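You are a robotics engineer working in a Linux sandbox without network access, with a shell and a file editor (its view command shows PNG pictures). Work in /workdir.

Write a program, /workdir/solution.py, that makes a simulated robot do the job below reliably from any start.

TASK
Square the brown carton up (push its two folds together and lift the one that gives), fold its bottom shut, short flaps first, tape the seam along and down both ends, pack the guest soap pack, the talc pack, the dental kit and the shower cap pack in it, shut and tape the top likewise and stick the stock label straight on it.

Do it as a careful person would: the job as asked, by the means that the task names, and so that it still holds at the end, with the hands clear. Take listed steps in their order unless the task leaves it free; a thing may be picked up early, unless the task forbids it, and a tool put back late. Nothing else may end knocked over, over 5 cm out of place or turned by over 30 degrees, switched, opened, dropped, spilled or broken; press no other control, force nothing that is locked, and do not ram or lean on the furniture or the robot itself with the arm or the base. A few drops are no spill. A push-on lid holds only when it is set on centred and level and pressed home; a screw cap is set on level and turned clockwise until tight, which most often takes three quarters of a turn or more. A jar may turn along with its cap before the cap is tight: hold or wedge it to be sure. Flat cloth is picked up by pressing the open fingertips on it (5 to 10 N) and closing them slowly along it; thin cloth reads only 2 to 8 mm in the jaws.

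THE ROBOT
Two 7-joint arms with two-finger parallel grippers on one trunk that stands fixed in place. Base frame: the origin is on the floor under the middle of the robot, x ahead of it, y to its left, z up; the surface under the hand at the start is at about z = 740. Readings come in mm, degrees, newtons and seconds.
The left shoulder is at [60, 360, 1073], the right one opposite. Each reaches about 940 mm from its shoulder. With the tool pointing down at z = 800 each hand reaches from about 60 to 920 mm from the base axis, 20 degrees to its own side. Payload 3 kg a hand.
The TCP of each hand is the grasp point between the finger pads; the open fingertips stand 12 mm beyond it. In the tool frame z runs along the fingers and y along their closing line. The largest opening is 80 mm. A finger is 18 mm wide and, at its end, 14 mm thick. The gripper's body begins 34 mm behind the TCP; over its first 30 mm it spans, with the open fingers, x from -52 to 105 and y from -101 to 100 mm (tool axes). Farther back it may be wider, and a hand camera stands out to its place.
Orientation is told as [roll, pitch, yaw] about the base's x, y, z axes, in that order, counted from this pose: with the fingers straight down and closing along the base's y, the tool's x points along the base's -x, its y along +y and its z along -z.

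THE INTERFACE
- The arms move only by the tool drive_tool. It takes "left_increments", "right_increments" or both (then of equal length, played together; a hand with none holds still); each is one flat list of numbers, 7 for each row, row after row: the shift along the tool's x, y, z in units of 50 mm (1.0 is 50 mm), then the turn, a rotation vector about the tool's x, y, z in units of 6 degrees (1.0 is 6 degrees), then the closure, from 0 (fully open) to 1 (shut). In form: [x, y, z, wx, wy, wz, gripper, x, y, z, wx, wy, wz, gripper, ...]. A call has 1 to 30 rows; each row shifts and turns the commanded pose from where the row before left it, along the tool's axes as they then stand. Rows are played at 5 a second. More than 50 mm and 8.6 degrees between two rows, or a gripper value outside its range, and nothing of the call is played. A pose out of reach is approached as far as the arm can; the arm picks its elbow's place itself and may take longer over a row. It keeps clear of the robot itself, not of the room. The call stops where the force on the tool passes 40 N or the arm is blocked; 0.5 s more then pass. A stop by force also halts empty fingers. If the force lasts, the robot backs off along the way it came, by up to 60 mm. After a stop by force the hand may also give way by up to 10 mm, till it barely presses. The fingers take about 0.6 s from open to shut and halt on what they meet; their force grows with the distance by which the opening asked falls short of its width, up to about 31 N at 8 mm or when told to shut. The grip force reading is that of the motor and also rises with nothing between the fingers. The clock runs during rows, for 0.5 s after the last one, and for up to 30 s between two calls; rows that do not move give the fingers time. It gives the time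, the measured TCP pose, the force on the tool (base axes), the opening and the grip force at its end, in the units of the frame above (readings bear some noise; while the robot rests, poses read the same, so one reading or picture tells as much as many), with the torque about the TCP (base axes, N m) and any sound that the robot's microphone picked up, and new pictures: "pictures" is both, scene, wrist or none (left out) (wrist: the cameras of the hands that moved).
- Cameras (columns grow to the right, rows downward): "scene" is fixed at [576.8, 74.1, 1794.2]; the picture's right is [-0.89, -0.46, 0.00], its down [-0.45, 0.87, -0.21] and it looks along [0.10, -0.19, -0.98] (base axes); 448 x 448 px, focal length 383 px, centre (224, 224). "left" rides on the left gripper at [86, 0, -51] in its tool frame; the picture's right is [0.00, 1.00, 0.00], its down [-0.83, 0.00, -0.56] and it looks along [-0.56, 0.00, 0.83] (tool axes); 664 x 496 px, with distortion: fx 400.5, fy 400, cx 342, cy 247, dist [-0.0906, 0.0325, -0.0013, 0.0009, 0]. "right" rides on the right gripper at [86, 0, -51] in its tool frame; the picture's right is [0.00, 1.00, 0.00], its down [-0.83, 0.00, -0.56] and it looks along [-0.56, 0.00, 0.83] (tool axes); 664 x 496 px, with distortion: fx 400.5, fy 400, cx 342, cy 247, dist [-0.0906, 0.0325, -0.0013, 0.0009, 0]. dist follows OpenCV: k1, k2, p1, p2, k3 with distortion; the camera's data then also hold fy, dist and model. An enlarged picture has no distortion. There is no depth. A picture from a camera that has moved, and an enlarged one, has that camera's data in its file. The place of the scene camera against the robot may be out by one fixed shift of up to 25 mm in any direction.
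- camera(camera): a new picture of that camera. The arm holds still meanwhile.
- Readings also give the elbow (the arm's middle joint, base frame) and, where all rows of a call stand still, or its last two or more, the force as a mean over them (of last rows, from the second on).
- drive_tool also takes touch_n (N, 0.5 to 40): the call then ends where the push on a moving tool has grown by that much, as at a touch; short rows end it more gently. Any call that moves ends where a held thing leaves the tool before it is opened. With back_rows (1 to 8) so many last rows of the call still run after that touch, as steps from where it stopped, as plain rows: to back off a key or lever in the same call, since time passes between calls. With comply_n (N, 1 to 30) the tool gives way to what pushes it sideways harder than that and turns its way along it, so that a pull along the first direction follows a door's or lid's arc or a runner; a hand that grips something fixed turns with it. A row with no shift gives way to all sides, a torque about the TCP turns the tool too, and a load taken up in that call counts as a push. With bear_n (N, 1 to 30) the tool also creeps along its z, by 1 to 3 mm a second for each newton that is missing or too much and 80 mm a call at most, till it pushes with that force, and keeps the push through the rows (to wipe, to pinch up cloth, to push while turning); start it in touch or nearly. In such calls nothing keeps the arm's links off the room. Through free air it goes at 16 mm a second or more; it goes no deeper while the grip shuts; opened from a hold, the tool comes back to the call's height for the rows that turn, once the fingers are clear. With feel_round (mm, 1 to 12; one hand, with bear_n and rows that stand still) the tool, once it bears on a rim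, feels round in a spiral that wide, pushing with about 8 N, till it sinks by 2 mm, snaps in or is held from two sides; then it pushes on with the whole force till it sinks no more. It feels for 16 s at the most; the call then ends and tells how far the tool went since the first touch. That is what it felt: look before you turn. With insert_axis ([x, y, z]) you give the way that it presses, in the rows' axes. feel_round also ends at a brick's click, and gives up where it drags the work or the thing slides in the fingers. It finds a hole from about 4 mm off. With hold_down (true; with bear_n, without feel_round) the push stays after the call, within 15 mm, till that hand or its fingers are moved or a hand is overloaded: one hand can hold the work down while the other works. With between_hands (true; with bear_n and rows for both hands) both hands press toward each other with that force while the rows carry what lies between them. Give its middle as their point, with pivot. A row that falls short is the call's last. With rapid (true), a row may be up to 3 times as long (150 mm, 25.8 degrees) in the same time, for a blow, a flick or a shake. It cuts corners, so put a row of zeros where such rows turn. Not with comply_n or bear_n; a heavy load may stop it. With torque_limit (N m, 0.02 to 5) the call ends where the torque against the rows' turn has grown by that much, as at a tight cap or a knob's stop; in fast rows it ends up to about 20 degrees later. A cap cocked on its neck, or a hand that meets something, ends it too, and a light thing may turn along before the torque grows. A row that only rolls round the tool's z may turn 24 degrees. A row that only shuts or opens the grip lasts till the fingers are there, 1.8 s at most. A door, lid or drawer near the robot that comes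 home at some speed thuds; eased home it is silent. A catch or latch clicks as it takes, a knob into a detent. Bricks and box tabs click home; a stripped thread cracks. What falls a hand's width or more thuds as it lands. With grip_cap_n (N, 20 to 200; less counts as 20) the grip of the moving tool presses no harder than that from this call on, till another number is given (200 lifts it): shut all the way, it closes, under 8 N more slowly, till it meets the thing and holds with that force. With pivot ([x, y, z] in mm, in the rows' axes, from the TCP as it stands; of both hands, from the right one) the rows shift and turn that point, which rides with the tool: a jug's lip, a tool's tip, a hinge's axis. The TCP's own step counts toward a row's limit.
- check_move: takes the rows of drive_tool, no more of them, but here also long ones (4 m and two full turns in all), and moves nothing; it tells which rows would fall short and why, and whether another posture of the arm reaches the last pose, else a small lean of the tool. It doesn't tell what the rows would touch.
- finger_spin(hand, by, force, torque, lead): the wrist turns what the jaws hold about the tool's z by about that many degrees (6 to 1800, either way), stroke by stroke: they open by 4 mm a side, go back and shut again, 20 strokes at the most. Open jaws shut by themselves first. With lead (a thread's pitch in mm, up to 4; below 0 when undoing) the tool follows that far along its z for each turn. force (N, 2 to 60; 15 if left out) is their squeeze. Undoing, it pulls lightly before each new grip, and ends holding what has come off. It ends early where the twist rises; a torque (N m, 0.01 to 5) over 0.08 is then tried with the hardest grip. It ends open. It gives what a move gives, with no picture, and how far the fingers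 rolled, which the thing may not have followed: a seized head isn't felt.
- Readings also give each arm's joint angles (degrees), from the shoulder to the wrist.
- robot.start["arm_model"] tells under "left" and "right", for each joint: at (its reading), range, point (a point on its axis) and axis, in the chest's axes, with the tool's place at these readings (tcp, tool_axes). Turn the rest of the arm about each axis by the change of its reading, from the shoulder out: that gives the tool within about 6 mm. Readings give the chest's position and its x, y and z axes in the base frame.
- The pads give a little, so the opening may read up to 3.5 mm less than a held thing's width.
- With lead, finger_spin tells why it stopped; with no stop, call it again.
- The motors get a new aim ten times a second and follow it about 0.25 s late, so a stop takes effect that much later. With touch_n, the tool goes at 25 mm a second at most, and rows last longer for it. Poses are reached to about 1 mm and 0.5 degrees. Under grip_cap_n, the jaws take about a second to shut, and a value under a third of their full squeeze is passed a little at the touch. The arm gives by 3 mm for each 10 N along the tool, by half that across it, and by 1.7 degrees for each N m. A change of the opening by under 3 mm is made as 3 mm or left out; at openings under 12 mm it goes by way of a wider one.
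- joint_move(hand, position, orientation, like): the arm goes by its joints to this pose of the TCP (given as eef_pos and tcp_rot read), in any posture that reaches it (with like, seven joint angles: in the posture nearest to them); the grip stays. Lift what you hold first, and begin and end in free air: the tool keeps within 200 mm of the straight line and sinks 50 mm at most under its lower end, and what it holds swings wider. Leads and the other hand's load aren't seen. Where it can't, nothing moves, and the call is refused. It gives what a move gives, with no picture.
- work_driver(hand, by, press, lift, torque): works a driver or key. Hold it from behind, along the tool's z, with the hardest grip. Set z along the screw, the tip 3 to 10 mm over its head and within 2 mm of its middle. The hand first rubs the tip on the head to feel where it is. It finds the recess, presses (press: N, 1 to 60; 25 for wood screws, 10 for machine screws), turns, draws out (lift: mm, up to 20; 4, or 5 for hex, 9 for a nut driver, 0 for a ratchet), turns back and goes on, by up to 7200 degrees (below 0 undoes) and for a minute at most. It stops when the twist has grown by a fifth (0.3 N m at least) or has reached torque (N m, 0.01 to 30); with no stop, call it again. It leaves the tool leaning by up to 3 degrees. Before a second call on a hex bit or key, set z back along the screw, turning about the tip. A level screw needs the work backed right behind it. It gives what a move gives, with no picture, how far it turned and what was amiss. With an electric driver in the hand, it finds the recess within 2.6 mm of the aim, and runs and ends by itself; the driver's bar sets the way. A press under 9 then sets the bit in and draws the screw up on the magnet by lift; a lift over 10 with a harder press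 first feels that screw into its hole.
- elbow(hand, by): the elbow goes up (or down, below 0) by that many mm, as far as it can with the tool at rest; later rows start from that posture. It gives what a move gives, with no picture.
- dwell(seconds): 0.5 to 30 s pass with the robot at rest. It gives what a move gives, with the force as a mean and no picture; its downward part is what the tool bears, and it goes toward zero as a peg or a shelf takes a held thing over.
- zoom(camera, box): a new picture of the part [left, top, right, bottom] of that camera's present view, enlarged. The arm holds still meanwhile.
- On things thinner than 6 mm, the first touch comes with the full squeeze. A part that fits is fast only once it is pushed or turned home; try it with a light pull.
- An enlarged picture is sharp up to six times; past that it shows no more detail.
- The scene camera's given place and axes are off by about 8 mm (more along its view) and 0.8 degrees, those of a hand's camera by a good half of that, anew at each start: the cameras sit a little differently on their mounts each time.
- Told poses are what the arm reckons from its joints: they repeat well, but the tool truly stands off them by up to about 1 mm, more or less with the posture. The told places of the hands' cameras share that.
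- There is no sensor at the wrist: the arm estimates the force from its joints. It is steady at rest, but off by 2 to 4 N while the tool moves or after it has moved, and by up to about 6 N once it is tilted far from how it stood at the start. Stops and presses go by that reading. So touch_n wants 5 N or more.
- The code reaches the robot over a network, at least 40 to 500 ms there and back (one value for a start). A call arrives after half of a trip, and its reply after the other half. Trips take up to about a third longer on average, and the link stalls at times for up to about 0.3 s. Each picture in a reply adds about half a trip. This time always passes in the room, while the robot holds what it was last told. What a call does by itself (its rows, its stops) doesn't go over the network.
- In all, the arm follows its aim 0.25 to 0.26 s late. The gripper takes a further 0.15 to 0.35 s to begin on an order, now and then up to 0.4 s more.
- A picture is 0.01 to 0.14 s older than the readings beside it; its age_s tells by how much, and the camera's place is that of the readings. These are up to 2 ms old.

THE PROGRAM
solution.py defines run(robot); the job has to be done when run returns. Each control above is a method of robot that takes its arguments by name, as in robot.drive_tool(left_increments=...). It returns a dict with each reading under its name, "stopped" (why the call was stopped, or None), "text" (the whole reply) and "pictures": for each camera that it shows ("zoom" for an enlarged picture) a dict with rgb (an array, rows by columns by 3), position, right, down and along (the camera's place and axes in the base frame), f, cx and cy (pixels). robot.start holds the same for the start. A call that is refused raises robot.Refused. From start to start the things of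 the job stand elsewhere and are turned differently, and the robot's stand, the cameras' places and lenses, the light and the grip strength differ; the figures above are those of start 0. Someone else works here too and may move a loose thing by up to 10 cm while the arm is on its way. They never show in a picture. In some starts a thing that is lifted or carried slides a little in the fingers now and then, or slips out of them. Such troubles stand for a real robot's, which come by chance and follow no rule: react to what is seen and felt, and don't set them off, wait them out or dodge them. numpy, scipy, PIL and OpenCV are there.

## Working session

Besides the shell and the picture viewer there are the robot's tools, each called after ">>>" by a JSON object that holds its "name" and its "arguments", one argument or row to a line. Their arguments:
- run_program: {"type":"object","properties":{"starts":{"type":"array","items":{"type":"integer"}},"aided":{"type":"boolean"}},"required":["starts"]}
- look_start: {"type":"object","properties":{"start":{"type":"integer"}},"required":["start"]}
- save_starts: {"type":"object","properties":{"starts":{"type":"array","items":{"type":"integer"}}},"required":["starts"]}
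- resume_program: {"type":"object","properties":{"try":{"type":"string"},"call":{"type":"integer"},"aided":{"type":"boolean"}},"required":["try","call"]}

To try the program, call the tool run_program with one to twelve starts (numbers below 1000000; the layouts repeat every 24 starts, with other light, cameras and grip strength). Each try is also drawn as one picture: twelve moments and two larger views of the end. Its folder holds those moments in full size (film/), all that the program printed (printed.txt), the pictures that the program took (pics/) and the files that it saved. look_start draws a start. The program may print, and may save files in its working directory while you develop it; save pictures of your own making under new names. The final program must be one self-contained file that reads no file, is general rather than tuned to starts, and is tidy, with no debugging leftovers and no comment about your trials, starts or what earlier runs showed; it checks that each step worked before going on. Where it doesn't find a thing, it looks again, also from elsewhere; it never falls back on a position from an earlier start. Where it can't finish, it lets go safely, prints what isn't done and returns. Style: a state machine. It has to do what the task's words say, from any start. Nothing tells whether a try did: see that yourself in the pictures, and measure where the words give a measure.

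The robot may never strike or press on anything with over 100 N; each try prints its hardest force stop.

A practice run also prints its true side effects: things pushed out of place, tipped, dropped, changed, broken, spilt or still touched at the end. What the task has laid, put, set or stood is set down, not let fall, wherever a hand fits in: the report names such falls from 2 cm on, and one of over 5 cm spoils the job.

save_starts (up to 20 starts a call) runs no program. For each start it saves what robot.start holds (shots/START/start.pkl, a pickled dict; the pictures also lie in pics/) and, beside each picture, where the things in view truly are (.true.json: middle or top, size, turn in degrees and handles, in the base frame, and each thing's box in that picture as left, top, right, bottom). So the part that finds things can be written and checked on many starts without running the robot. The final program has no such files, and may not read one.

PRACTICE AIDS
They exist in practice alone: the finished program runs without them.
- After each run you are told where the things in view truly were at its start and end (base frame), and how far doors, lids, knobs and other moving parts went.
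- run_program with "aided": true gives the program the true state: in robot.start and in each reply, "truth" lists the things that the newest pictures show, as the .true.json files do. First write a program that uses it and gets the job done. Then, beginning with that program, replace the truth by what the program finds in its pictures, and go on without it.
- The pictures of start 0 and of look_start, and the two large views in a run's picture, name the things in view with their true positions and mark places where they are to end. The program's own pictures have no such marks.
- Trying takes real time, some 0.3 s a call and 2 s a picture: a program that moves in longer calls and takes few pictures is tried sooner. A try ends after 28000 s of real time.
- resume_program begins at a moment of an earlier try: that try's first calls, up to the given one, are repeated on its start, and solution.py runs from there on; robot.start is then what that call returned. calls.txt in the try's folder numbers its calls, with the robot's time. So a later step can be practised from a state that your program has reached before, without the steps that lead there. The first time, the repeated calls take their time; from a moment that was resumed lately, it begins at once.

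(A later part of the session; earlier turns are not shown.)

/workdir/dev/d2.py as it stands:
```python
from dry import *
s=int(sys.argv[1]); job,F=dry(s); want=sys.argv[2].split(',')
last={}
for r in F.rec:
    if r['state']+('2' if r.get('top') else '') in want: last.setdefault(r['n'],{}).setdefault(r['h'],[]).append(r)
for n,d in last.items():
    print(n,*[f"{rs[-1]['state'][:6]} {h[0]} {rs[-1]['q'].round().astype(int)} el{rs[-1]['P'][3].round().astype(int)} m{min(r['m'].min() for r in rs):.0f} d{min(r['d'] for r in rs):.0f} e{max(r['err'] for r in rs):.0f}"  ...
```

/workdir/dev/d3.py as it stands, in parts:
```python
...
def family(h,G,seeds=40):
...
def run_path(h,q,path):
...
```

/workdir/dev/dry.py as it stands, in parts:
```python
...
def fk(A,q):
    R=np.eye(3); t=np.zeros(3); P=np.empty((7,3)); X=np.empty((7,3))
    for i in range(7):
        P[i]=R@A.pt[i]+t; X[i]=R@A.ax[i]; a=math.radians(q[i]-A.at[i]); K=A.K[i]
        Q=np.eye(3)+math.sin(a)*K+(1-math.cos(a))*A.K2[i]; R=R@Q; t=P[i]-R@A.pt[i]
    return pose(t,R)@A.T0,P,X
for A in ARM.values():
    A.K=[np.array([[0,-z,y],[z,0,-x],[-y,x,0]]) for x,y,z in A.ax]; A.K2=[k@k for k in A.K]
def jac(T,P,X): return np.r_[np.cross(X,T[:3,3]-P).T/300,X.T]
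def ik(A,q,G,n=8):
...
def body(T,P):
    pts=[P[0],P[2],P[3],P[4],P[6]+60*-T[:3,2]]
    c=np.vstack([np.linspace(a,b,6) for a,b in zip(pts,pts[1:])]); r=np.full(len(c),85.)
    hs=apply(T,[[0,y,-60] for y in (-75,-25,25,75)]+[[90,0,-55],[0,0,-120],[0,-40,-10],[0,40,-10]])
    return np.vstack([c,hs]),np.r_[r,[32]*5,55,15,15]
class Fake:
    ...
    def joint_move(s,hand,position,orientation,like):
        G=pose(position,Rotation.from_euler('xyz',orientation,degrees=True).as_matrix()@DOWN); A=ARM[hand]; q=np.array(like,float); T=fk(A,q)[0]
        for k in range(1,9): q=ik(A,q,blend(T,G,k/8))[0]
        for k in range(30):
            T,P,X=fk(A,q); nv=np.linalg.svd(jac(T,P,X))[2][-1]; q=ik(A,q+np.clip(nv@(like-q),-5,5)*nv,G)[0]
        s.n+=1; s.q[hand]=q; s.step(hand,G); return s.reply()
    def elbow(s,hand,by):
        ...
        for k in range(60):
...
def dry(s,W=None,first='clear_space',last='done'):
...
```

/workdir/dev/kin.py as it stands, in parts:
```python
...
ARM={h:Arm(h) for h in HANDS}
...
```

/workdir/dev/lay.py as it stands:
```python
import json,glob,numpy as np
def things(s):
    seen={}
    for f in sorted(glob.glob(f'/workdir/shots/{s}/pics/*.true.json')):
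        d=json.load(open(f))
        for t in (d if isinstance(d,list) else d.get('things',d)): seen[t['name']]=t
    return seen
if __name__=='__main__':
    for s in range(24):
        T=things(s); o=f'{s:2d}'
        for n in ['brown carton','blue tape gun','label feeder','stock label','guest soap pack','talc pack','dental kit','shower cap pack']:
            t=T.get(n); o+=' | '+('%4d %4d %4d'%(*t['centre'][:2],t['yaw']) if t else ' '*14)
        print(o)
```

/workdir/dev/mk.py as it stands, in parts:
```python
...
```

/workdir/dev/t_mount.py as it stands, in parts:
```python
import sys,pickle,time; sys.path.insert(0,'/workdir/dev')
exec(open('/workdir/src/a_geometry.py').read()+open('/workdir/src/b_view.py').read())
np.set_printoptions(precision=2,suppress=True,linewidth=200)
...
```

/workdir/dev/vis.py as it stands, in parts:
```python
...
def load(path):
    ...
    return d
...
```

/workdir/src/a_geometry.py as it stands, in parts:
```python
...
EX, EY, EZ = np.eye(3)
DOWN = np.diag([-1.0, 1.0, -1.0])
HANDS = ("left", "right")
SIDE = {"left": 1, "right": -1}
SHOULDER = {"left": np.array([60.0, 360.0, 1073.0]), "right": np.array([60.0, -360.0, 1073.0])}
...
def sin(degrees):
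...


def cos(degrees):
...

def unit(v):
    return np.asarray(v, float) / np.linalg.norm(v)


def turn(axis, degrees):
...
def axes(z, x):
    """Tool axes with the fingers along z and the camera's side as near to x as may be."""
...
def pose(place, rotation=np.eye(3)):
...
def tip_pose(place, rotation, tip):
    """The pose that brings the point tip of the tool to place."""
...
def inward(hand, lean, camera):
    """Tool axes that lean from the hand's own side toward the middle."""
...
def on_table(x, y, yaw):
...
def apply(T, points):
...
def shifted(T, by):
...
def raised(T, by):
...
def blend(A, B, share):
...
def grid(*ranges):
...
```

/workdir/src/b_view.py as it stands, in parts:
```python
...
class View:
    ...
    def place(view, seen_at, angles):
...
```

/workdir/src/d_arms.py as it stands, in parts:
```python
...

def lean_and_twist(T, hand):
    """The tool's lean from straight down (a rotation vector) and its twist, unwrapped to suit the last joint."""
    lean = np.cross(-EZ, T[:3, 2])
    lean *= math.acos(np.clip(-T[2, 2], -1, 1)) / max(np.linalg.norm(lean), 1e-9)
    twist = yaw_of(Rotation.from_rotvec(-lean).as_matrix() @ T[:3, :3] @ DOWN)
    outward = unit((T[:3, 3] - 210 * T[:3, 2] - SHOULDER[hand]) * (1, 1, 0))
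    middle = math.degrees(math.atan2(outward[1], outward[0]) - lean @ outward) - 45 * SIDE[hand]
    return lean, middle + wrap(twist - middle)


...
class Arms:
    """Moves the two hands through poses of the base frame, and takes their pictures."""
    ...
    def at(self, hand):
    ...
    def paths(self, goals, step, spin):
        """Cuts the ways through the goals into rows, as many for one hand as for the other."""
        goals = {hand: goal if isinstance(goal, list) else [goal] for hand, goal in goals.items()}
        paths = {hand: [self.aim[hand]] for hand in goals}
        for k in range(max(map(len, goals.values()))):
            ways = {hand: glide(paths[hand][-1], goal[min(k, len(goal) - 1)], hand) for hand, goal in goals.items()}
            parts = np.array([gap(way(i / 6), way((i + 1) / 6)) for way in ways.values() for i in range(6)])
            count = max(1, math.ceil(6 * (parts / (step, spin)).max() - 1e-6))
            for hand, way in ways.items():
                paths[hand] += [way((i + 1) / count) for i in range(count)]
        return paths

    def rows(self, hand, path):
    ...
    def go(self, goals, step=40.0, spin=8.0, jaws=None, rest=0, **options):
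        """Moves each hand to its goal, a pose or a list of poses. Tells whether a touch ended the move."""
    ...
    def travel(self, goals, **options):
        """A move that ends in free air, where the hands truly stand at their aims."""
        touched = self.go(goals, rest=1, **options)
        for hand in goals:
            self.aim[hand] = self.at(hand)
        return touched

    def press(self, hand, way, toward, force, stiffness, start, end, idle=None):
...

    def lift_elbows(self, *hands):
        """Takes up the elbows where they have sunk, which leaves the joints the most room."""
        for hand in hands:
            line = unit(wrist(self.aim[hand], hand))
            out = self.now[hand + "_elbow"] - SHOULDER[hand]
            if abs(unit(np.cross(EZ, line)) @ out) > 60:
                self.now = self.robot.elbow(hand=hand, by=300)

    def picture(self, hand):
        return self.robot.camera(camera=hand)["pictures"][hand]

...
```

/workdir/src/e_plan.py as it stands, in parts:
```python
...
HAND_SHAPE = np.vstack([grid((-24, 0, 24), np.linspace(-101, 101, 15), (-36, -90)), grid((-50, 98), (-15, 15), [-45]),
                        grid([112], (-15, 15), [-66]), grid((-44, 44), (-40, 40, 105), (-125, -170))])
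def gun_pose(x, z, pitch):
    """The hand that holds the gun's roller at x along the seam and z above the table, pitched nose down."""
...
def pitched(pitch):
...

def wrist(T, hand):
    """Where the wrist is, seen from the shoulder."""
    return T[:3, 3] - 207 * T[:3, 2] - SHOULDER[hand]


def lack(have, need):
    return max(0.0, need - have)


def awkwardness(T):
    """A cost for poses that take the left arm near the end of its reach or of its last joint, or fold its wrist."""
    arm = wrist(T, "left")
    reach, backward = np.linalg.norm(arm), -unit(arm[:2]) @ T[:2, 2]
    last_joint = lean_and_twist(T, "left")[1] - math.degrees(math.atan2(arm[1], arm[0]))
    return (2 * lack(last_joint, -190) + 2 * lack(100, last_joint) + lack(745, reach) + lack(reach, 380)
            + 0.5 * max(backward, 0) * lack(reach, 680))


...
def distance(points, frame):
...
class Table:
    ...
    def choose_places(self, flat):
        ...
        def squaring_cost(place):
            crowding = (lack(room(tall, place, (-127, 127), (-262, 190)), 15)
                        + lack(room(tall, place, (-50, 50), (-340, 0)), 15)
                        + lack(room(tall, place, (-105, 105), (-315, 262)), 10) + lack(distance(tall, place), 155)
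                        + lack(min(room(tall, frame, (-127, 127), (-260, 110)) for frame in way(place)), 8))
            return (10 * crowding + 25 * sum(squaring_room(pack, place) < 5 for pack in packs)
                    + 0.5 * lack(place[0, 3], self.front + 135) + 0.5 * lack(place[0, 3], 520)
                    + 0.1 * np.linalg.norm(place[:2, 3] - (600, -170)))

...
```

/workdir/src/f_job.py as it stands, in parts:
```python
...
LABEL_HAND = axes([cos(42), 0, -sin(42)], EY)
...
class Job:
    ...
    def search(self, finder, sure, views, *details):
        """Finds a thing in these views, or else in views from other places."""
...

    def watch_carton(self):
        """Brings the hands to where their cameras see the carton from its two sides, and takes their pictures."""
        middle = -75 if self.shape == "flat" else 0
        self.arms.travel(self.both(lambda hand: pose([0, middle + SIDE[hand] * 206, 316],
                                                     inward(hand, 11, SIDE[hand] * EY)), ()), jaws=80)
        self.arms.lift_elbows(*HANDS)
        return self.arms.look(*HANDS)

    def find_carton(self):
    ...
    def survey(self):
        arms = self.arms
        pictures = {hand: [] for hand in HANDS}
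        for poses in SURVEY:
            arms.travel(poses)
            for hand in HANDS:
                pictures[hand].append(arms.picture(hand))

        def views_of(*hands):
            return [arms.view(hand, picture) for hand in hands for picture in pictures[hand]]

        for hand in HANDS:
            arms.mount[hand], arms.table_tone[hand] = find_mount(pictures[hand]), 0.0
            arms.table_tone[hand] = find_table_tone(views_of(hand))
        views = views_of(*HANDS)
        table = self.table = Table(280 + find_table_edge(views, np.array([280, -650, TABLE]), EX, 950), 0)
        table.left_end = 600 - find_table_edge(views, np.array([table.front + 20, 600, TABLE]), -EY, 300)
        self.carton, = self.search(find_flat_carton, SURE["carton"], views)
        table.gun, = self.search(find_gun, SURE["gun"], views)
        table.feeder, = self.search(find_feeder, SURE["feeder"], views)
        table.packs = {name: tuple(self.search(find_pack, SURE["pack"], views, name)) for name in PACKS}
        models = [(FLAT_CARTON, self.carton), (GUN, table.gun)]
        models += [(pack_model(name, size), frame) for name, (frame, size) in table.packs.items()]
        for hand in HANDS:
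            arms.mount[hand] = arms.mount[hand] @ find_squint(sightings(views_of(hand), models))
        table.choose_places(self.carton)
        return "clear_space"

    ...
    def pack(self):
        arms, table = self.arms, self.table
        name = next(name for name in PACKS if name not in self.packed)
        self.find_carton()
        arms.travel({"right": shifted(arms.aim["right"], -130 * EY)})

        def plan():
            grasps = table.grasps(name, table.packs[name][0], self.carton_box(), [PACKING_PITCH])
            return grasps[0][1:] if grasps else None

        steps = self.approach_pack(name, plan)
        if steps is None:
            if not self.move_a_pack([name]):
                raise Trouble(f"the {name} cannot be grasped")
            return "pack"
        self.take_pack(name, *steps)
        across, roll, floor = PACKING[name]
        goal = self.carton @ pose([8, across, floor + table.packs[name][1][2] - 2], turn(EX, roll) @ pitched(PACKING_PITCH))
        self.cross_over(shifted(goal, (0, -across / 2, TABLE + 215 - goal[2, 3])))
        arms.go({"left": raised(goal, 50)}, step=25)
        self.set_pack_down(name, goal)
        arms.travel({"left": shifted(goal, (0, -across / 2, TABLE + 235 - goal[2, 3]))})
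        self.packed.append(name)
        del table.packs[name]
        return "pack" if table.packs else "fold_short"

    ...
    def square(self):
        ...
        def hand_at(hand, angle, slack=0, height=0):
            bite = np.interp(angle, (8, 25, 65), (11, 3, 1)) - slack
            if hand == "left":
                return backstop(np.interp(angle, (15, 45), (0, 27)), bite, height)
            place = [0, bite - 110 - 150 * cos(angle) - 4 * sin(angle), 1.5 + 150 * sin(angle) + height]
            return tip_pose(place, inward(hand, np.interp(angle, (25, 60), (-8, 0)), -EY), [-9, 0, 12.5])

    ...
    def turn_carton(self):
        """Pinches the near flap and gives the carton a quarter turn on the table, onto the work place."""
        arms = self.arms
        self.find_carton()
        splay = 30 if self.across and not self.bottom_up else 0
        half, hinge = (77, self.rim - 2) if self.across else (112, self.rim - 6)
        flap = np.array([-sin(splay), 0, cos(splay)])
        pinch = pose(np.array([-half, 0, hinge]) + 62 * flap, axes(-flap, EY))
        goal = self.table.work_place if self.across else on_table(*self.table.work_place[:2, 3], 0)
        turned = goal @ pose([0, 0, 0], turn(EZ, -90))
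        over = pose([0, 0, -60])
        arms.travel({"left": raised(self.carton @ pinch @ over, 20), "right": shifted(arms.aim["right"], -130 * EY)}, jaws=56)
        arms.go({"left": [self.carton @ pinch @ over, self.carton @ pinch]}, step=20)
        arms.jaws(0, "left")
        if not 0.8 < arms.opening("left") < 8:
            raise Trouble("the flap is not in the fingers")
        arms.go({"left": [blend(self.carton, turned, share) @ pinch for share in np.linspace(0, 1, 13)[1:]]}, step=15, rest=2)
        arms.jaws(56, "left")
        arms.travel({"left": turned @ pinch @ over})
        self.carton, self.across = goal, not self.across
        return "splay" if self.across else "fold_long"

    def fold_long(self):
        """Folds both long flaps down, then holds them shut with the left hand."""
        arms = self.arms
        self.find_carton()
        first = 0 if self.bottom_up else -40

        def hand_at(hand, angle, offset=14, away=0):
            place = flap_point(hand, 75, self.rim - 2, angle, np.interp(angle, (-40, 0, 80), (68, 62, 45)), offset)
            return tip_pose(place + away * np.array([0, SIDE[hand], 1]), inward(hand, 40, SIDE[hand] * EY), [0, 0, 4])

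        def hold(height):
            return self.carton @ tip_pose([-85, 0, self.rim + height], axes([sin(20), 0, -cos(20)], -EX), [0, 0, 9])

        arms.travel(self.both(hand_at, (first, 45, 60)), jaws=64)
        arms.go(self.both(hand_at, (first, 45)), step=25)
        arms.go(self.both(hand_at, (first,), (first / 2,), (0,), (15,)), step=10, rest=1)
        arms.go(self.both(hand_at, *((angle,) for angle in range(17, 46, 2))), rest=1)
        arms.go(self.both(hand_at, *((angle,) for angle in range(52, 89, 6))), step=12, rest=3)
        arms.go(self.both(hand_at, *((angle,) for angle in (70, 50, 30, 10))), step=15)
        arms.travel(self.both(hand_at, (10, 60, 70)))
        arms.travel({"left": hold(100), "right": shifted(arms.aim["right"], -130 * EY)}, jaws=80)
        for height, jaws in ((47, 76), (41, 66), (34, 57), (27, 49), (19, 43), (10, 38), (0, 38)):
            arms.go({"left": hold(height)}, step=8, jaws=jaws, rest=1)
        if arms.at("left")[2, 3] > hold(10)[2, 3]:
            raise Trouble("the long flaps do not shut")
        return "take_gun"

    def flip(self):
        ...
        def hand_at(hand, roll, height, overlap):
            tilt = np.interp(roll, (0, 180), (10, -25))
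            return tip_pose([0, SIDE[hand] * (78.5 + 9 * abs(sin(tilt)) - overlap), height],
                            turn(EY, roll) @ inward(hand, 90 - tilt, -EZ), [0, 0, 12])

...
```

```bash
cd /workdir; cat > dev/x3.py <<'E'
def run(robot):
    a=Arms(robot); out=[]; rs=np.random.RandomState(1)
    a.travel({'left':pose([480,50,1080],DOWN)})
    C=on_table(560,-250,15)
    rights=[pose([560,-600,1080],turn(EZ,90)@DOWN), pose([600,-590,1060],inward('right',40,-EY)), pose([520,-480,1100],DOWN), shifted(C@gun_pose(-100,300,60),-60*EY), pose([450,-750,1080],DOWN)]
    for R in rights:
        a.travel({'right':R})
        for k in range(14):
            rot=turn(EZ,rs.uniform(-10,30))@[axes([sin(20),0,-cos(20)],-EX),pitched(22),inward('left',45,EY),LABEL_HAND,DOWN][k%5]
            x=rs.uniform(380,620); z=rs.uniform(900,1050)
            G0=pose([x,-120,z],rot); path=a.paths({'left':G0},150,40)['left']
            n=len(path)-1; path+=[shifted(G0,-20*(i+1)*EY) for i in range(30-n)]
            t=robot.check_move(left_increments=a.rows('left',path))['text']
            out.append((a.now['left_joint angles'],a.now['right_joint angles'],path,t))
    pickle.dump(out,open('cm.pkl','wb')); print(out[0][3][:600]); print(out[1][3][:600])
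    a.travel({'right':pose([560,-500,1080],DOWN),'left':pose([560,0,1000],inward('left',80,EZ))})
    for by in (300,300,-60,-300,300):
        t=a.now['time_s']; a.now=robot.elbow(hand='left',by=by); print(by,round(a.now['time_s']-t,1),a.now['left_joint angles'],a.now['left_elbow'],a.now['left_eef_pos'],a.now['stopped'],[l for l in a.now['text'].split('\n') if not l.startswith(('left','right','chest','time'))])
E
python3 dev/mk.py extra=x3.py
```

```text
(no output)
```

>>> {"name": "run_program", "arguments": {
  "starts": [18],
  "aided": true
}}

```text
start 18: the program ran to its end; ended at 52 s after 82 calls; force stops 0; side effects: none; picture: runs/072_start18/film.png
truly, at the start (base frame, mm): brown carton middle [724.0, -234.0, 742.0], turned -102.0 degrees; guest soap pack middle [649.0, -10.0, 756.0], turned -104.0 degrees; brown carton inside top [680.0, -225.0, 818.0], turned -102.0 degrees; talc pack middle [741.0, 210.0, 757.0], turned 88.0 degrees; dental kit middle [776.0, 35.0, 754.0], turned 141.0 degrees; shower cap pack middle [620.0, 119.0, 754.0], turned -102.0 degrees; stock label middle [903.0, -31.0, 815.0], turned -93.0 degrees; brown carton back bottom flap middle [606.0, -362.0, 751.0], turned to 0.0 degrees (shut 90.0, open 0.0); brown carton front bottom flap middle [637.0, -216.0, 742.0], turned to 0.0 degrees (shut 90.0, open 0.0); brown carton back wall middle [693.0, -381.0, 751.0], turned to 178.0 degrees (shut 90.0, open 0.0); brown carton left bottom flap middle [648.0, -182.0, 748.0], turned to 0.0 degrees (shut 90.0, open 0.0); brown carton left wall middle [731.0, -199.0, 748.0], turned to 2.0 degrees (shut 90.0, open 0.0); brown carton back top flap middle [780.0, -399.0, 751.0], turned to 0.0 degrees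 (shut 90.0, open 0.0); brown carton front top flap middle [811.0, -252.0, 742.0], turned to 0.0 degrees (shut 90.0, open 0.0); brown carton left top flap middle [814.0, -217.0, 748.0], turned to 0.0 degrees (shut 90.0, open 0.0)
truly, at the end (base frame, mm): brown carton middle [724.0, -234.0, 742.0], turned -102.0 degrees; guest soap pack middle [649.0, -10.0, 756.0], turned -104.0 degrees; brown carton inside top [680.0, -225.0, 818.0], turned -102.0 degrees; talc pack middle [741.0, 210.0, 757.0], turned 88.0 degrees; dental kit middle [776.0, 35.0, 754.0], turned 141.0 degrees; shower cap pack middle [620.0, 119.0, 754.0], turned -102.0 degrees; stock label middle [903.0, -31.0, 815.0], turned -93.0 degrees; brown carton left bottom flap middle [648.0, -182.0, 748.0], turned to 0.0 degrees (shut 90.0, open 0.0); brown carton front bottom flap middle [637.0, -216.0, 742.0], turned to 0.0 degrees (shut 90.0, open 0.0); brown carton right bottom flap middle [603.0, -397.0, 744.0], turned to -0.0 degrees (shut 90.0, open 0.0); brown carton back bottom flap middle [606.0, -362.0, 751.0], turned to 0.0 degrees (shut 90.0, open 0.0); brown carton left wall middle [731.0, -199.0, 748.0], turned to 2.0 degrees (shut 90.0, open 0.0); brown carton right wall middle [686.0, -415.0, 744.0], turned to 2.0 degrees (shut 90.0, open 0.0); brown carton back wall middle [693.0, -381.0, 751.0], turned to 178.0 degrees (shut 90.0, open 0.0); brown carton right top flap middle [769.0, -432.0, 744.0], turned to -0.0 degrees (shut 90.0, open 0.0); brown carton back top flap middle [780.0, -399.0, 751.0], turned to 0.0 degrees (shut 90.0, open 0.0)
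truly, parts that move: brown carton back bottom flap turns from 90 (shut) to 0 (open) degrees: 0 at the start, 0 to 0 on the way, 0 at the end; brown carton front bottom flap turns from 90 (shut) to 0 (open) degrees: 0 at the start, 0 to 0 on the way, 0 at the end; brown carton back wall turns from 90 (shut) to 0 (open) degrees: 178 at the start, 178 to 178 on the way, 178 at the end; brown carton left bottom flap turns from 90 (shut) to 0 (open) degrees: 0 at the start, 0 to 0 on the way, 0 at the end; brown carton left wall turns from 90 (shut) to 0 (open) degrees: 2 at the start, 2 to 2 on the way, 2 at the end; brown carton back top flap turns from 90 (shut) to 0 (open) degrees: 0 at the start, 0 to 0 on the way, 0 at the end; brown carton front top flap turns from 90 (shut) to 0 (open) degrees: 0 at the start, 0 to 0 on the way, 0 at the end; brown carton left top flap turns from 90 (shut) to 0 (open) degrees: 0 at the start, 0 to 0 on the way, 0 at the end

    #<function Robot.__getattr__.<locals>.call at 0x7fb5bd09c220> L p=[ 479.   50. 1081.] e=[-0.6  0.2  0.8] F=[ 0.8 -0.2 -0.2] o=79.9  
    #<function Robot.__getattr__.<locals>.call at 0x7fb5bd09c220> R p=[ 560. -600. 1081.] e=[ 0.4 -0.3  0.8] F=[ 2.1 -0.9 -2.4] o=79.9  
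    #<function Robot.__getattr__.<locals>.call at 0x7fb5bd09c220> R p=[ 600. -590. 1060.] e=[-0.1  0.   0.2] F=[ 2.  -0.2 -0.4] o=79.9  
    #<function Robot.__getattr__.<locals>.call at 0x7fb5bd09c220> R p=[ 521. -480. 1101.] e=[0.6 0.  0.6] F=[ 3.9  0.1 -1. ] o=79.9  
    #<function Robot.__getattr__.<locals>.call at 0x7fb5bd09c220> R p=[ 408. -353. 1207.] e=[ 0.2 -0.3  0.6] F=[ 2.4  0.1 -0.4] o=79.9  
    #<function Robot.__getattr__.<locals>.call at 0x7fb5bd09c220> R p=[ 450. -750. 1080.] e=[0.3 0.1 0.1] F=[ 2.6 -0.5 -1. ] o=79.9  left hand would fall short: row 13, 14, 15, 16, 17, 18, 19, 20, 21, 22, 23, 24, 25, 26, 27, 28, 29, 30 (row 13: the arm is stretched; short by 21.0 mm and 0.0 degrees; no clear posture reaches the last pose from here)
left hand would fall short: row 19, 20, 21, 22, 23, 24, 25, 26, 27, 28, 29, 30 (row 19: the arm is stretched; short by 6.0 mm and 0.0 degrees; no clear posture reaches the last pose from here)

    #<function Robot.__getattr__.<locals>.call at 0x7fb5bd0edc60> R p=[ 561. -500. 1079.] e=[ 0.8 -0.3 -0.6] F=[ 1.1 -0.9 -0.2] o=79.9 L p=[561.   0. 999.] e=[ 0.7  0.3 -0.6] F=[ 3.6  2.5 -3.1] o=79.9  300 1.0 [14.9, 17.2, 6.1, 124.0, 98.6, 68.0, 38.7] [224.1, 307.0, 1350.9] [560.6, 0.1, 999.4] None []
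300 1.1 [14.9, 17.2, 6.1, 124.0, 98.6, 68.0, 38.7] [224.1, 307.0, 1350.9] [560.6, 0.1, 999.3] None []
-60 2.4 [-42.0, 41.9, 71.3, 124.4, 75.5, 37.4, 40.3] [284.1, 456.0, 1290.9] [561.0, 0.2, 999.2] None []
-300 3.1 [-53.6, 96.8, 81.8, 128.7, -40.4, 16.5, 118.4] [311.0, 562.9, 1024.2] [560.7, -0.0, 999.4] None []
300 3.1 [-37.5, 35.2, 65.0, 124.0, 81.4, 43.9, 38.7] [272.1, 429.1, 1311.1] [560.7, -0.5, 999.7] None []
```

```bash
cd /workdir/dev; cat > d4.py <<'E'
from dry import *
import re
out=pickle.load(open('/workdir/runs/072_start18/cm.pkl','rb'))
def segs(T,P): return {'up':(P[0],P[3]),'fore':(P[3],P[4]),'wr':(P[4],P[6]-60*T[:3,2]),'hand':(P[6]-60*T[:3,2],T[:3,3])}
def sd(a,b): return np.linalg.norm(np.linspace(*a,15)[:,None]-np.linspace(*b,15),axis=2).min()
for ql,qr,path,t in out:
    m=re.search(r'\(row (\d+): ([^;]*);',t)
    if not m: continue
    k=int(m[1]); q=np.array(ql)
    for A,B in zip(path[:k],path[1:k+1]):
        for s in (.25,.5,.75,1): q,T,P,X=ik(ARM['left'],q,blend(A,B,s))
    Tr,Pr,_=fk(ARM['right'],np.array(qr)); L=segs(T,P); R=segs(Tr,Pr)
    ds=sorted((sd(L[a],R[b]),a,b) for a in L for b in R)
    (a,ra),(b,rb)=body(T,P),body(Tr,Pr); D=np.linalg.norm(a[:,None]-b,axis=2)-ra[:,None]-rb
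    print(m[2][:28].ljust(28),re.search(r'short by ([\d.]+)',t)[1],path[k][:3,3].round(),f'j4={q[3]:.0f} w={np.linalg.norm(P[4]-P[0]):.0f} wr={np.linalg.norm(wrist(path[k],"left")):.0f} D{D.min():.0f}',[(round(d),a,b) for d,a,b in ds[:2]])
E
python3 d4.py | sort | awk '/stretched/{n++; if(n>8) next} {print}'
```

```text
the arm is stretched         10.0 [ 386. -500.  904.] j4=40 w=715 wr=797 D58 [(181, 'hand', 'hand'), (181, 'wr', 'hand')]
the arm is stretched         10.0 [ 431. -380.  940.] j4=25 w=719 wr=817 D19 [(174, 'fore', 'up'), (174, 'wr', 'up')]
the arm is stretched         10.0 [ 497. -460.  991.] j4=25 w=719 wr=798 D195 [(314, 'hand', 'hand'), (363, 'fore', 'up')]
the arm is stretched         11.0 [ 411. -500.  903.] j4=16 w=716 wr=794 D130 [(268, 'hand', 'hand'), (296, 'fore', 'up')]
the arm is stretched         11.0 [ 479. -380. 1004.] j4=21 w=718 wr=817 D72 [(241, 'hand', 'fore'), (241, 'wr', 'fore')]
the arm is stretched         11.0 [ 539. -300.  993.] j4=32 w=719 wr=817 D-19 [(166, 'hand', 'hand'), (166, 'wr', 'hand')]
the arm is stretched         11.0 [ 586. -360.  981.] j4=24 w=719 wr=812 D-9 [(139, 'hand', 'hand'), (142, 'wr', 'hand')]
the arm is stretched         11.0 [ 598. -300.  944.] j4=19 w=718 wr=816 D191 [(297, 'hand', 'hand'), (300, 'wr', 'hand')]
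the arm would meet the other 15.0 [ 441. -300. 1012.] j4=60 w=690 wr=776 D-23 [(72, 'hand', 'hand'), (72, 'wr', 'hand')]
the arm would meet the other 16.0 [ 520. -300. 1046.] j4=57 w=695 wr=782 D-33 [(80, 'hand', 'hand'), (80, 'wr', 'hand')]
the arm would meet the other 19.0 [ 521. -300. 1045.] j4=56 w=696 wr=782 D-36 [(75, 'hand', 'hand'), (75, 'wr', 'hand')]
the arm would meet the other 20.0 [ 394. -400.  918.] j4=42 w=713 wr=800 D-9 [(144, 'wr', 'hand'), (147, 'fore', 'hand')]
the arm would meet the other 21.0 [ 406. -400.  934.] j4=44 w=711 wr=798 D-22 [(131, 'wr', 'hand'), (137, 'fore', 'hand')]
the arm would meet the other 4.0 [ 384. -440. 1020.] j4=73 w=662 wr=725 D-30 [(91, 'hand', 'hand'), (91, 'wr', 'hand')]
the arm would meet the other 4.0 [ 466. -280. 1036.] j4=62 w=685 wr=768 D30 [(198, 'hand', 'fore'), (198, 'wr', 'fore')]
the arm would meet the other 6.0 [ 396. -380.  956.] j4=62 w=685 wr=764 D37 [(200, 'wr', 'up'), (200, 'fore', 'up')]
the arm would meet the other 9.0 [ 438. -280.  974.] j4=73 w=661 wr=744 D-7 [(101, 'hand', 'hand'), (101, 'wr', 'hand')]
```

```bash
cd /workdir; python3 - <<'E'
p='dev/dry.py'; s=open(p).read()
s=s.replace("r=np.full(len(c),85.)","r=np.r_[np.linspace(100,112,6),[112]*6,np.linspace(112,82,6),np.linspace(78,62,6)]")
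s=s.replace("for A in ARM.values():\n","for A in ARM.values():\n    A.rng[3,0]=36\n")
s=s.replace("dist=45","dist=15")
open(p,'w').write(s)
p='src/d_arms.py'; s=open(p).read()
a=s.index("    def lift_elbows(self"); b=s.index("    def picture(self")
s=s[:a]+'''    def settle(self, hand):
        """With the tool where it is, takes an arm that has drifted back into its easy posture."""
        T, joints, out = self.aim[hand], self.now[hand + "_joint angles"], ELBOW_OUT[hand]
        line = unit(wrist(T, hand) * (1, 1, 0))
        swing = SIDE[hand] * np.cross(EZ, line) @ (self.now[hand + "_elbow"] - SHOULDER[hand])
        if abs(swing - out) < 60 and abs(joints[4]) < 100 and joints[5] > 15:
            return
        bearing = -SIDE[hand] * math.degrees(math.atan2(line[1], line[0]))
        like = [bearing - 0.4 * out, 15 + 0.2 * out, 0.45 * out, joints[3], 0, 60,
                bearing - -SIDE[hand] * lean_and_twist(T, hand)[1] * -1]
        angles = Rotation.from_matrix(T[:3, :3] @ DOWN).as_euler("xyz", degrees=True)
        self.now = self.robot.joint_move(hand=hand, position=T[:3, 3].tolist(), orientation=angles.tolist(), like=like)
        self.aim[hand] = self.at(hand)

'''+s[b:]
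s=s.replace("bearing - -SIDE[hand] * lean_and_twist(T, hand)[1] * -1]","bearing + SIDE[hand] * lean_and_twist(T, hand)[1]]")
s=s.replace('''def lean_and_twist(''','''ELBOW_OUT = {"left": 0, "right": 150}


def wrist(T, hand):
    """Where the wrist is, seen from the shoulder."""
    return T[:3, 3] - 207 * T[:3, 2] - SHOULDER[hand]


def within_reach(T, hand):
    """This pose, drawn toward the shoulder if it would stretch the arm."""
    arm = wrist(T, hand)
    level = arm * (1, 1, 0)
    return shifted(T, -unit(level) * lack(math.sqrt(785 ** 2 - arm[2] ** 2), np.linalg.norm(level)))


def lean_and_twist(''',1)
s=s.replace("outward = unit((T[:3, 3] - 210 * T[:3, 2] - SHOULDER[hand]) * (1, 1, 0))","outward = unit(wrist(T, hand) * (1, 1, 0))")
s=s.replace('''        touched = self.go(goals, rest=1, **options)
        for hand in goals:
            self.aim[hand] = self.at(hand)
        return touched
''','''        self.go({hand: [within_reach(T, hand) for T in listed(goal)] for hand, goal in goals.items()}, rest=1, **options)
        for hand in goals:
            self.aim[hand] = self.at(hand)
''')
s=s.replace("goals = {hand: goal if isinstance(goal, list) else [goal] for hand, goal in goals.items()}","goals = {hand: listed(goal) for hand, goal in goals.items()}")
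open(p,'w').write(s)
p='src/e_plan.py'; s=open(p).read()
a=s.index("def wrist(T, hand)"); b=s.index("def awkwardness("); s=s[:a]+s[b:]
s=s.replace('''                    + 0.1 * np.linalg.norm(place[:2, 3] - (600, -170)))''','''                    + 3 * lack(800, distance(SHOULDER["left"][None], place))
                    + 0.1 * np.linalg.norm(place[:2, 3] - (600, -170)))''')
open(p,'w').write(s)
p='src/a_geometry.py'; s=open(p).read()
s=s.replace('''def unit(v):''','''def lack(have, need):
    return max(0.0, need - have)


def listed(thing):
    return thing if isinstance(thing, list) else [thing]


def unit(v):''')
open(p,'w').write(s)
p='src/f_job.py'; s=open(p).read()
s=s.replace("        self.arms.lift_elbows(*HANDS)\n        return self.arms.look","        for hand in HANDS:\n            self.arms.settle(hand)\n        return self.arms.look")
s=s.replace("        arms.lift_elbows(*HANDS)\n","")
s=s.replace('''            tilt = np.interp(roll, (0, 180), (10, -25))
''','''            if hand == "left":
                return tip_pose([0, 78.5 - overlap, height], turn(EZ, -10) @ inward(hand, 65, EZ), [9, -13, 12])
            tilt = np.interp(roll, (0, 180), (10, -25))
''')
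open(p,'w').write(s)
E
cd dev; python3 - <<'E'
exec(open('dry.py').read().split("if __name__")[0])
R=turn(EZ,-10)@inward('left',65,EZ); print(R.round(2)*100)
for p in grid((-9,9),(-14,14),[12]): print(p,(R@p).round(1))
print(apply(pose([0,0,0],R),HAND_SHAPE)[:,1].min(), apply(pose([0,0,0],R),HAND_SHAPE)[:,2].min())
for h,q in (('left',[5.5, 7.2, 5.3, 116.6, -0.8, 56.2, 11.1]),('left',[-25,28,61,102,-18,58,-44]),('right',[23,12,-30,106,18,66,-109])):
    T=fk(ARM[h],q)[0]; l=wrist(T,h); b=-SIDE[h]*math.degrees(math.atan2(l[1],l[0])); print(h,b,lean_and_twist(T,h)[1],b+SIDE[h]*lean_and_twist(T,h)[1])
E
time python3 dry.py
```

```text
[[ -7. -98. -16.]
 [-42.  17. -89.]
 [ 91.   0. -42.]]
[ -9. -14.  12.] [ 13.  -9. -13.]
[-9. 14. 12.] [-15.  -4. -13.]
[  9. -14.  12.] [ 11. -17.   3.]
[ 9. 14. 12.] [-16. -12.   3.]
-3.2278491682223818 -26.29756757350102
left 10.653723022155289 -0.09944249740394184 10.554280524751347
left 26.79179192367078 -84.32350731016419 -57.53171538649341
right -5.609186566658057 94.7542642280081 -100.36345079466615
0 Q[ 657. -170.] W[ 667. -140.]0 stand_u:R j7+2 | flip:R j2+0
1 Q[ 540. -170.] W[ 560. -250.]15 flip:R j2+7
2 Q[ 548. -270.] W[ 538. -280.]15 stand_u:R j7+7 | pack22:L j4-0
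3 Q[ 657. -170.] W[ 657. -120.]0 stand_u:R j7+2 | flip:R j2+0
4 Q[ 487. -170.] W[ 497. -270.]30 set_wal:R sv4 | fold_sh:R sv3 | tape:R d8 | fold_lo2:L sv6 | take_la2:L j6-4 sv5 | lay_lab2:L d-11 | lay_lab2:R d-10 | smooth_2:L d7
5 Q[ 588. -200.] W[ 598. -220.]20 stand_u:R j7+7 | tape:R j4-5 d2 | flip:R j2+7 | tape22:R d8
6 Q[ 607. -100.] W[ 637. -170.]5 stand_u:R j7+8 | flip:R j2+1 | pack22:L sv6
7 Q[ 638. -170.] W[ 638. -170.]5 stand_u:R j7+4 | flip:R j2+4
8 Q[ 637. -170.] W[ 637. -170.]5 clear_s:L E11 j4-0 sv6 | stand_u:R j7+4 | flip:R j2+4
9 Q[ 627. -200.] W[ 667. -140.]0 stand_u:R j7+5 | flip:R j2+0
10 Q[ 657. -170.] W[ 647. -160.]5 stand_u:R j7+2 | tape:R E10 j4-0 sv6 | tape22:R E4 j4-0 sv6
11 Q[ 588. -200.] W[ 608. -200.]10 stand_u:R j7+7 | flip:R j2+3
12 Q[ 627. -190.] W[ 637. -180.]5 stand_u:R j7+5 | flip:R j2+4
13 Q[ 530. -210.] W[ 560. -250.]15 pack22:L E23 j1+0 j7-0 sv5 | tape22:R sv7 | take_la2:L sv5
14 Q[ 588. -170.] W[ 608. -200.]10 stand_u:R j7+7 | flip:R j2+3
15 Q[ 608. -220.] W[ 608. -200.]10 stand_u:R j7+6 | pack22:L E142 j5-0 j6-0 sv1
16 Q[ 450. -170.] W[ 480. -260.]25 set_wal:R sv6 | splay22:R sv4 | fold_lo2:L j6-4 sv5 | tape22:R j1-5 | put_gun2:R j1-0
17 Q[ 637. -170.] W[ 637. -170.]5 stand_u:R j7+4 | flip:R j2+4
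18 Q[ 677. -140.] W[ 677. -160.]-5 stand_u:L j7+6 | stand_u:R j7+0 | tape:R j4-5 | flip:R j2+0 | take_la2:L E18 j4-0 | smooth_2:L E15 j4-0 sv6
19 Q[ 548. -170.] W[ 558. -250.]15 flip:R j2+7
20 Q[ 578. -180.] W[ 608. -200.]10 stand_u:R j7+7 | flip:R j2+4 | take_la2:L j5-6 sv3 | lay_lab2:L E88 j6-0 j7+0 | smooth_2:L E241 j6-0 j7+0 sv3
21 Q[ 647. -180.] W[ 627. -190.]10 clear_s:L E15 j4-0 sv6 | stand_u:R j7+3 | tape:R j4-0 sv6 | tape22:R j4-8
22 Q[ 578. -100.] W[ 638. -170.]5 fold_sh:R sv6 | flip:R j2+0
23 Q[ 627. -130.] W[ 657. -120.]0 stand_u:R j7+6 | flip:R j2+0 | take_la2:L sv6
real	1m15.917s
user	2m28.462s
sys	0m0.361s
```

```bash
cd /workdir; python3 - <<'E'
p='src/d_arms.py'; s=open(p).read()
s=s.replace('''ELBOW_OUT = {"left": 0, "right": 150}


''','')
s=s.replace('''    def settle(self, hand):
        """With the tool where it is, takes an arm that has drifted back into its easy posture."""
        T, joints, out = self.aim[hand], self.now[hand + "_joint angles"], ELBOW_OUT[hand]
''','''    def settle(self, hand, out=0):
        """With the tool where it is, takes the arm into an easy posture, its elbow about so far outward."""
        T, joints = self.aim[hand], self.now[hand + "_joint angles"]
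''')
open(p,'w').write(s)
p='src/f_job.py'; s=open(p).read()
s=s.replace("        for hand in HANDS:\n            self.arms.settle(hand)\n        return self.arms.look","        self.arms.settle(\"left\", 90)\n        return self.arms.look")
s=s.replace('''    def watch_carton(self):''','''    def make_way(self):
        """Takes the right arm aside, so that the left one can reach over the carton."""
        self.arms.travel({"right": self.carton @ pose([0, -330, 316], inward("right", 0, -EY))})
        self.arms.settle("right", 140)

    def watch_carton(self):''')
s=s.replace('''        arms.travel({"right": shifted(arms.aim["right"], -130 * EY)})''','''        self.make_way()''')
s=s.replace('''        arms.travel({"left": raised(self.carton @ pinch @ over, 20), "right": shifted(arms.aim["right"], -130 * EY)}, jaws=56)''','''        self.make_way()
        arms.travel({"left": raised(self.carton @ pinch @ over, 20)}, jaws=56)''')
s=s.replace('''        arms.travel({"left": hold(100), "right": shifted(arms.aim["right"], -130 * EY)}, jaws=80)''','''        self.make_way()
        arms.travel({"left": hold(100)}, jaws=80)''')
s=s.replace('''        arms = self.arms
        self.find_carton()

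        def hand_at(hand, angle, height, overlap):''','''        arms = self.arms
        self.find_carton()
        arms.settle("right")

        def hand_at(hand, angle, height, overlap):''')
s=s.replace('''        arms = self.arms
        self.find_carton()

        def hand_at(hand, roll, height, overlap):''','''        arms = self.arms
        self.find_carton()
        arms.settle("right")

        def hand_at(hand, roll, height, overlap):''')
s=s.replace('inward(hand, 65, EZ)','inward(hand, 67, EZ)')
open(p,'w').write(s)
E
cd dev; time python3 dry.py
```

```text
0 Q[ 657. -170.] W[ 667. -140.]0 stand_u:L j7+6
1 Q[ 540. -170.] W[ 560. -250.]15 
2 Q[ 548. -270.] W[ 538. -280.]15 stand_u:L j2+4 | flip:L j2+6 | pack22:L j4-0
3 Q[ 657. -170.] W[ 657. -120.]0 stand_u:L j7+5
4 Q[ 487. -170.] W[ 497. -270.]30 stand_u:L j2+2 | fold_lo:L j7+7 | tape:R d9 | tape:L j7+6 sv6 | flip:L E69 j2+5 j6-0 j7+0 | splay22:L E20 j6-0 j7+0 | fold_lo2:L sv6 | lay_lab2:L d11
5 Q[ 588. -200.] W[ 598. -220.]20 tape:R j4-5 d-3 | flip:L j2+7 | tape22:R d4
6 Q[ 607. -100.] W[ 637. -170.]5 
7 Q[ 638. -170.] W[ 638. -170.]5 stand_u:L j7+8
8 Q[ 637. -170.] W[ 637. -170.]5 clear_s:L E11 j4-0 sv6
9 Q[ 627. -200.] W[ 667. -140.]0 
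10 Q[ 657. -170.] W[ 647. -160.]5 stand_u:L j7+5 | tape:R E10 j4-0 sv6 | tape22:R E4 j4-0 sv6
11 Q[ 588. -200.] W[ 608. -200.]10 
12 Q[ 627. -190.] W[ 637. -180.]5 
13 Q[ 530. -210.] W[ 560. -250.]15 stand_u:L j2+4 | pack22:L E23 j1+0 j7-0 sv5
14 Q[ 588. -170.] W[ 608. -200.]10 tape22:R sv7
15 Q[ 608. -220.] W[ 608. -200.]10 
16 Q[ 450. -170.] W[ 480. -260.]25 stand_u:L j2+0 | flip:L E43 j6-0 j7+0 | splay22:L E6 j6-0 j7+0 | take_gu2:R j1-0 | tape22:R j1-0 d-43 | tape22:L d-13 | put_gun2:R j1-0 | take_la2:L E113 j6-0 j7+0 sv4
17 Q[ 637. -170.] W[ 637. -170.]5 
18 Q[ 677. -140.] W[ 677. -160.]-5 stand_u:L j7+4 | stand_u:R j7+7 | tape:R j4-5 | take_la2:L E18 j4-0 | smooth_2:L E15 j4-0 sv6
19 Q[ 548. -170.] W[ 558. -250.]15 pack22:L sv5
20 Q[ 578. -180.] W[ 608. -200.]10 pack22:L j7-5
21 Q[ 647. -180.] W[ 627. -190.]10 clear_s:L E15 j4-0 sv6 | stand_u:L j7+8 | tape:R j4-0 sv6 | tape22:R j4-8
22 Q[ 578. -100.] W[ 638. -170.]5 
23 Q[ 627. -130.] W[ 657. -120.]0 
real	1m14.658s
user	2m26.114s
sys	0m0.269s
```

```bash
cd /workdir/dev; cat > d5.py <<'E'
from d3 import *
def hand_at(height, overlap): return tip_pose([0, 78.5 - overlap, height], turn(EZ, -10) @ inward('left', 67, EZ), [9, -13, 12])
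for W in [(667,-140,0),(560,-250,15),(480,-260,25),(497,-270,30)]:
    C=on_table(*W); h='left'; watch=C@pose([0,206,316],inward(h,11,EY))
    path=[C@hand_at(*a) for a in [(270,-70),(119,-15),(119,4),(190,4),(61,4),(62,-25),(250,-70)]]
    print(W)
    for key,q in sorted(family(h,watch,12).items(),key=lambda kv:kv[0][::-1]):
        if abs(key[0])>45 or not key[1]: continue
        qs=[q]; p=q
        for G in path[:1]: p=run_path(h,p,[G])[3]
        m,w,e,q1,P=run_path(h,q,path+[watch])
        print('  ',key,q.round().astype(int),p.round().astype(int),f'm{m:.0f} j{w} e{e:.0f}',q1.round().astype(int))
E
python3 d5.py; python3 d2.py 16 take_gun2,tape2,take_label2 | cut -c1-130 | awk 'NR<8 || NR>22'
```

```text
(667, -140, 0)
   (-45, 1) [ 76  42 -70  91  52  76 -93] [ 56  41 -52  99  98  94  54] m28 j4 e1 [ 77  43 -72  91  53  77 -93]
   (-30, 1) [ 65  30 -51  93  36  68 -85] [ 48  36 -41  99  91  88  53] m28 j4 e1 [ 66  30 -53  93  37  69 -86]
   (-15, 1) [ 48  23 -29  94  24  64 -79] [ 37  32 -27  99  85  81  53] m29 j4 e1 [ 50  23 -31  94  24  64 -79]
   (0, 1) [ 39  21 -18  94  19  63 -76] [ 30  30 -18  99  81  78  54] m30 j4 e1 [ 40  21 -19  94  19  63 -76]
   (15, 1) [  5  22  22  95   2  60 -66] [  2  30  16 100  68  66  56] m31 j4 e1 [  5  22  22  95   2  61 -66]
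   (30, 1) [-21  31  54  94 -17  62 -55] [-20  37  44 102  54  56  62] m32 j4 e1 [-21  31  54  94 -17  62 -55]
   (45, 1) [-29  40  68  93 -30  66 -47] [-29  44  56 103  43  50  67] m30 j2 e1 [-29  40  67  93 -30  66 -48]
(560, -250, 15)
   (-45, 1) [115  37 -86 112  50  65 -65] [100  26 -67 126 116  63  53] m24 j5 e1 [115  41 -88 111  54  68 -66]
   (-30, 1) [112  24 -77 113  36  57 -57] [ 93  21 -59 126 113  59  51] m27 j5 e1 [113  28 -80 113  41  59 -59]
   (-15, 1) [ 88  10 -48 115  17  51 -45] [ 77  15 -41 125 110  52  49] m32 j5 e1 [ 91  10 -52 115  19  51 -46]
   (0, 1) [ 72   7 -32 115  13  50 -42] [ 64  13 -27 125 108  49  48] m36 j5 e1 [ 74   8 -33 115  14  50 -42]
   (15, 1) [-10  10  53 115  -3  49 -31] [-17  23  60 123  97  28  42] m40 j2 e1 [-10  11  53 115  -3  49 -31]
   (30, 1) [-29  23  76 115 -21  52 -19] [-33  54  86 125  69   0  49] m8 j2 e1 [-28  21  75 115 -19  51 -20]
   (45, 1) [-34  39  86 113 -41  59  -7] [-35  61  85 131  32  -6  80] m8 j2 e1 [-33  39  86 113 -41  59  -7]
(480, -260, 25)
   (-45, 1) [ 142   42 -100  125   53   64  -48] [136  23 -86 138 135  45  49] m4 j5 e1 [ 141   45 -101  125   56   66  -50]
   (-30, 1) [ 145   33 -100  126   44   57  -43] [133  15 -82 137 135  40  43] m5 j5 e1 [ 143   38 -100  125   49   60  -46]
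   (-15, 1) [ -8  -8  59 129  14  46 -22] [ -8   6  61 134 137  27  26] m16 j5 e1 [ -9  -8  59 129  14  46 -23]
   (0, 1) [ 82  -5 -30 129   0  44 -13] [ 82   3 -30 135 135  32  32] m12 j5 e1 [ 84  -5 -31 129   0  45 -13]
   (15, 1) [115  -9 -62 129  -8  45  -7] [117   6 -65 136 135  34  36] m7 j5 e1 [ 153   18 -104  128   28   49  -32]
   (30, 1) [-41  33 100 127 -39  54  14] [-26  53  81 146   6 -33 119] m0 j6 e40 [-36  49 101 125 -54  65  23]
   (45, 1) [-37  47 101 125 -53  63  23] [-26  53  81 146   6 -33 119] m0 j6 e40 [-36  49 101 125 -54  65  23]
(497, -270, 30)
   (-45, 1) [139  44 -98 122  54  64 -42] [134  26 -81 135 142  41  50] m0 j5 e1 [140  39 -97 123  49  61 -40]
   (-30, 1) [141  34 -96 123  45  57 -37] [130  19 -77 134 142  37  44] m0 j5 e1 [140  39 -97 123  49  61 -40]
   (-15, 1) [-27  -9  79 126  15  46 -17] [-22  50  80 142  13 -33 119] m0 j6 e68 [-34  40  97 123 -48  60  26]
   (0, 1) [ 84  -2 -31 126   0  45  -7] [ 83   6 -29 131 145  28  29] m5 j5 e1 [ 86  -2 -33 126   0  45  -7]
   (15, 1) [133  -9 -78 126 -11  45   1] [ 158  -50 -100  142   13  -33  119] m0 j6 e51 [146 -40 -83 123 -48  60  26]
   (30, 1) [-35  35  96 124 -42  56  22] [-22  50  80 142  13 -33 119] m0 j6 e68 [-34  40  97 123 -48  60  26]
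   (45, 1) [-33  44  98 122 -52  62  28] [-22  50  80 142  13 -33 119] m0 j7 e68 [-34  40  97 123 -48  60  26]
241 take_g r [-145  -19  116  131   26   43  -57] el[ 216 -342 1359] m19 d78 e1
242 take_g r [-161  -33  135  129   44   34  -69] el[ 289 -342 1305] m3 d40 e0
243 take_g r [-164  -39  140  127   51   31  -74] el[ 313 -343 1278] m0 d22 e0
245 take_g r [-111   -7   81  127    9   54  -45] el[ 145 -366 1388] m3 d31 e0
246 tape r [-150  -56  132   89   97  135   39] el[ 344 -264 1203] m0 d-43 e1
247 tape r [-149  -55  131   91   96  135   38] el[ 341 -262 1208] m15 d-43 e0
248 tape r [-148  -54  130   95   94  136   36] el[ 336 -259 1215] m15 d-41 e0
264 tape l [ -4  18  32 136 -69 -20  32] el[ 227  328 1352] m13 d224 e0
265 tape r [-158  -24  112  118   35  146  -13] el[ 232 -374 1350] m6 d325 e1
270 take_l l [ 100   16  -63  118 -134  -33  119] el[ 110  223 1366] m0 d258 e113 take_l r [ -84   -3   70  121   13   68 -134] el
271 take_l l [ 15  -5  36 129   8  45 -18] el[  84  303 1394] m45 d226 e1
272 take_l r [ -78   18   64  109  -18   64 -122] el[ 160 -473 1363] m56 d241 e0
273 take_l r [ -76   16   61  109  -16   63 -124] el[ 161 -466 1365] m65 d242 e1
274 take_l l [   7   19   32  132 -105   40   43] el[ 224  296 1348] m37 d261 e0
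275 take_l l [   8   33   28  124 -115   43   47] el[ 284  290 1300] m44 d377 e1
276 take_l l [   7   35   27  120 -115   41   45] el[ 294  293 1291] m49 d415 e0
277 take_l l [   6   34   27  120 -114   40   43] el[ 291  295 1295] m50 d431 e0
278 take_l l [   6   34   27  119 -113   40   42] el[ 291  297 1295] m51 d434 e0
280 take_l l [  1  19  31 120 -93  33  23] el[ 229  314 1348] m52 d437 e0
```

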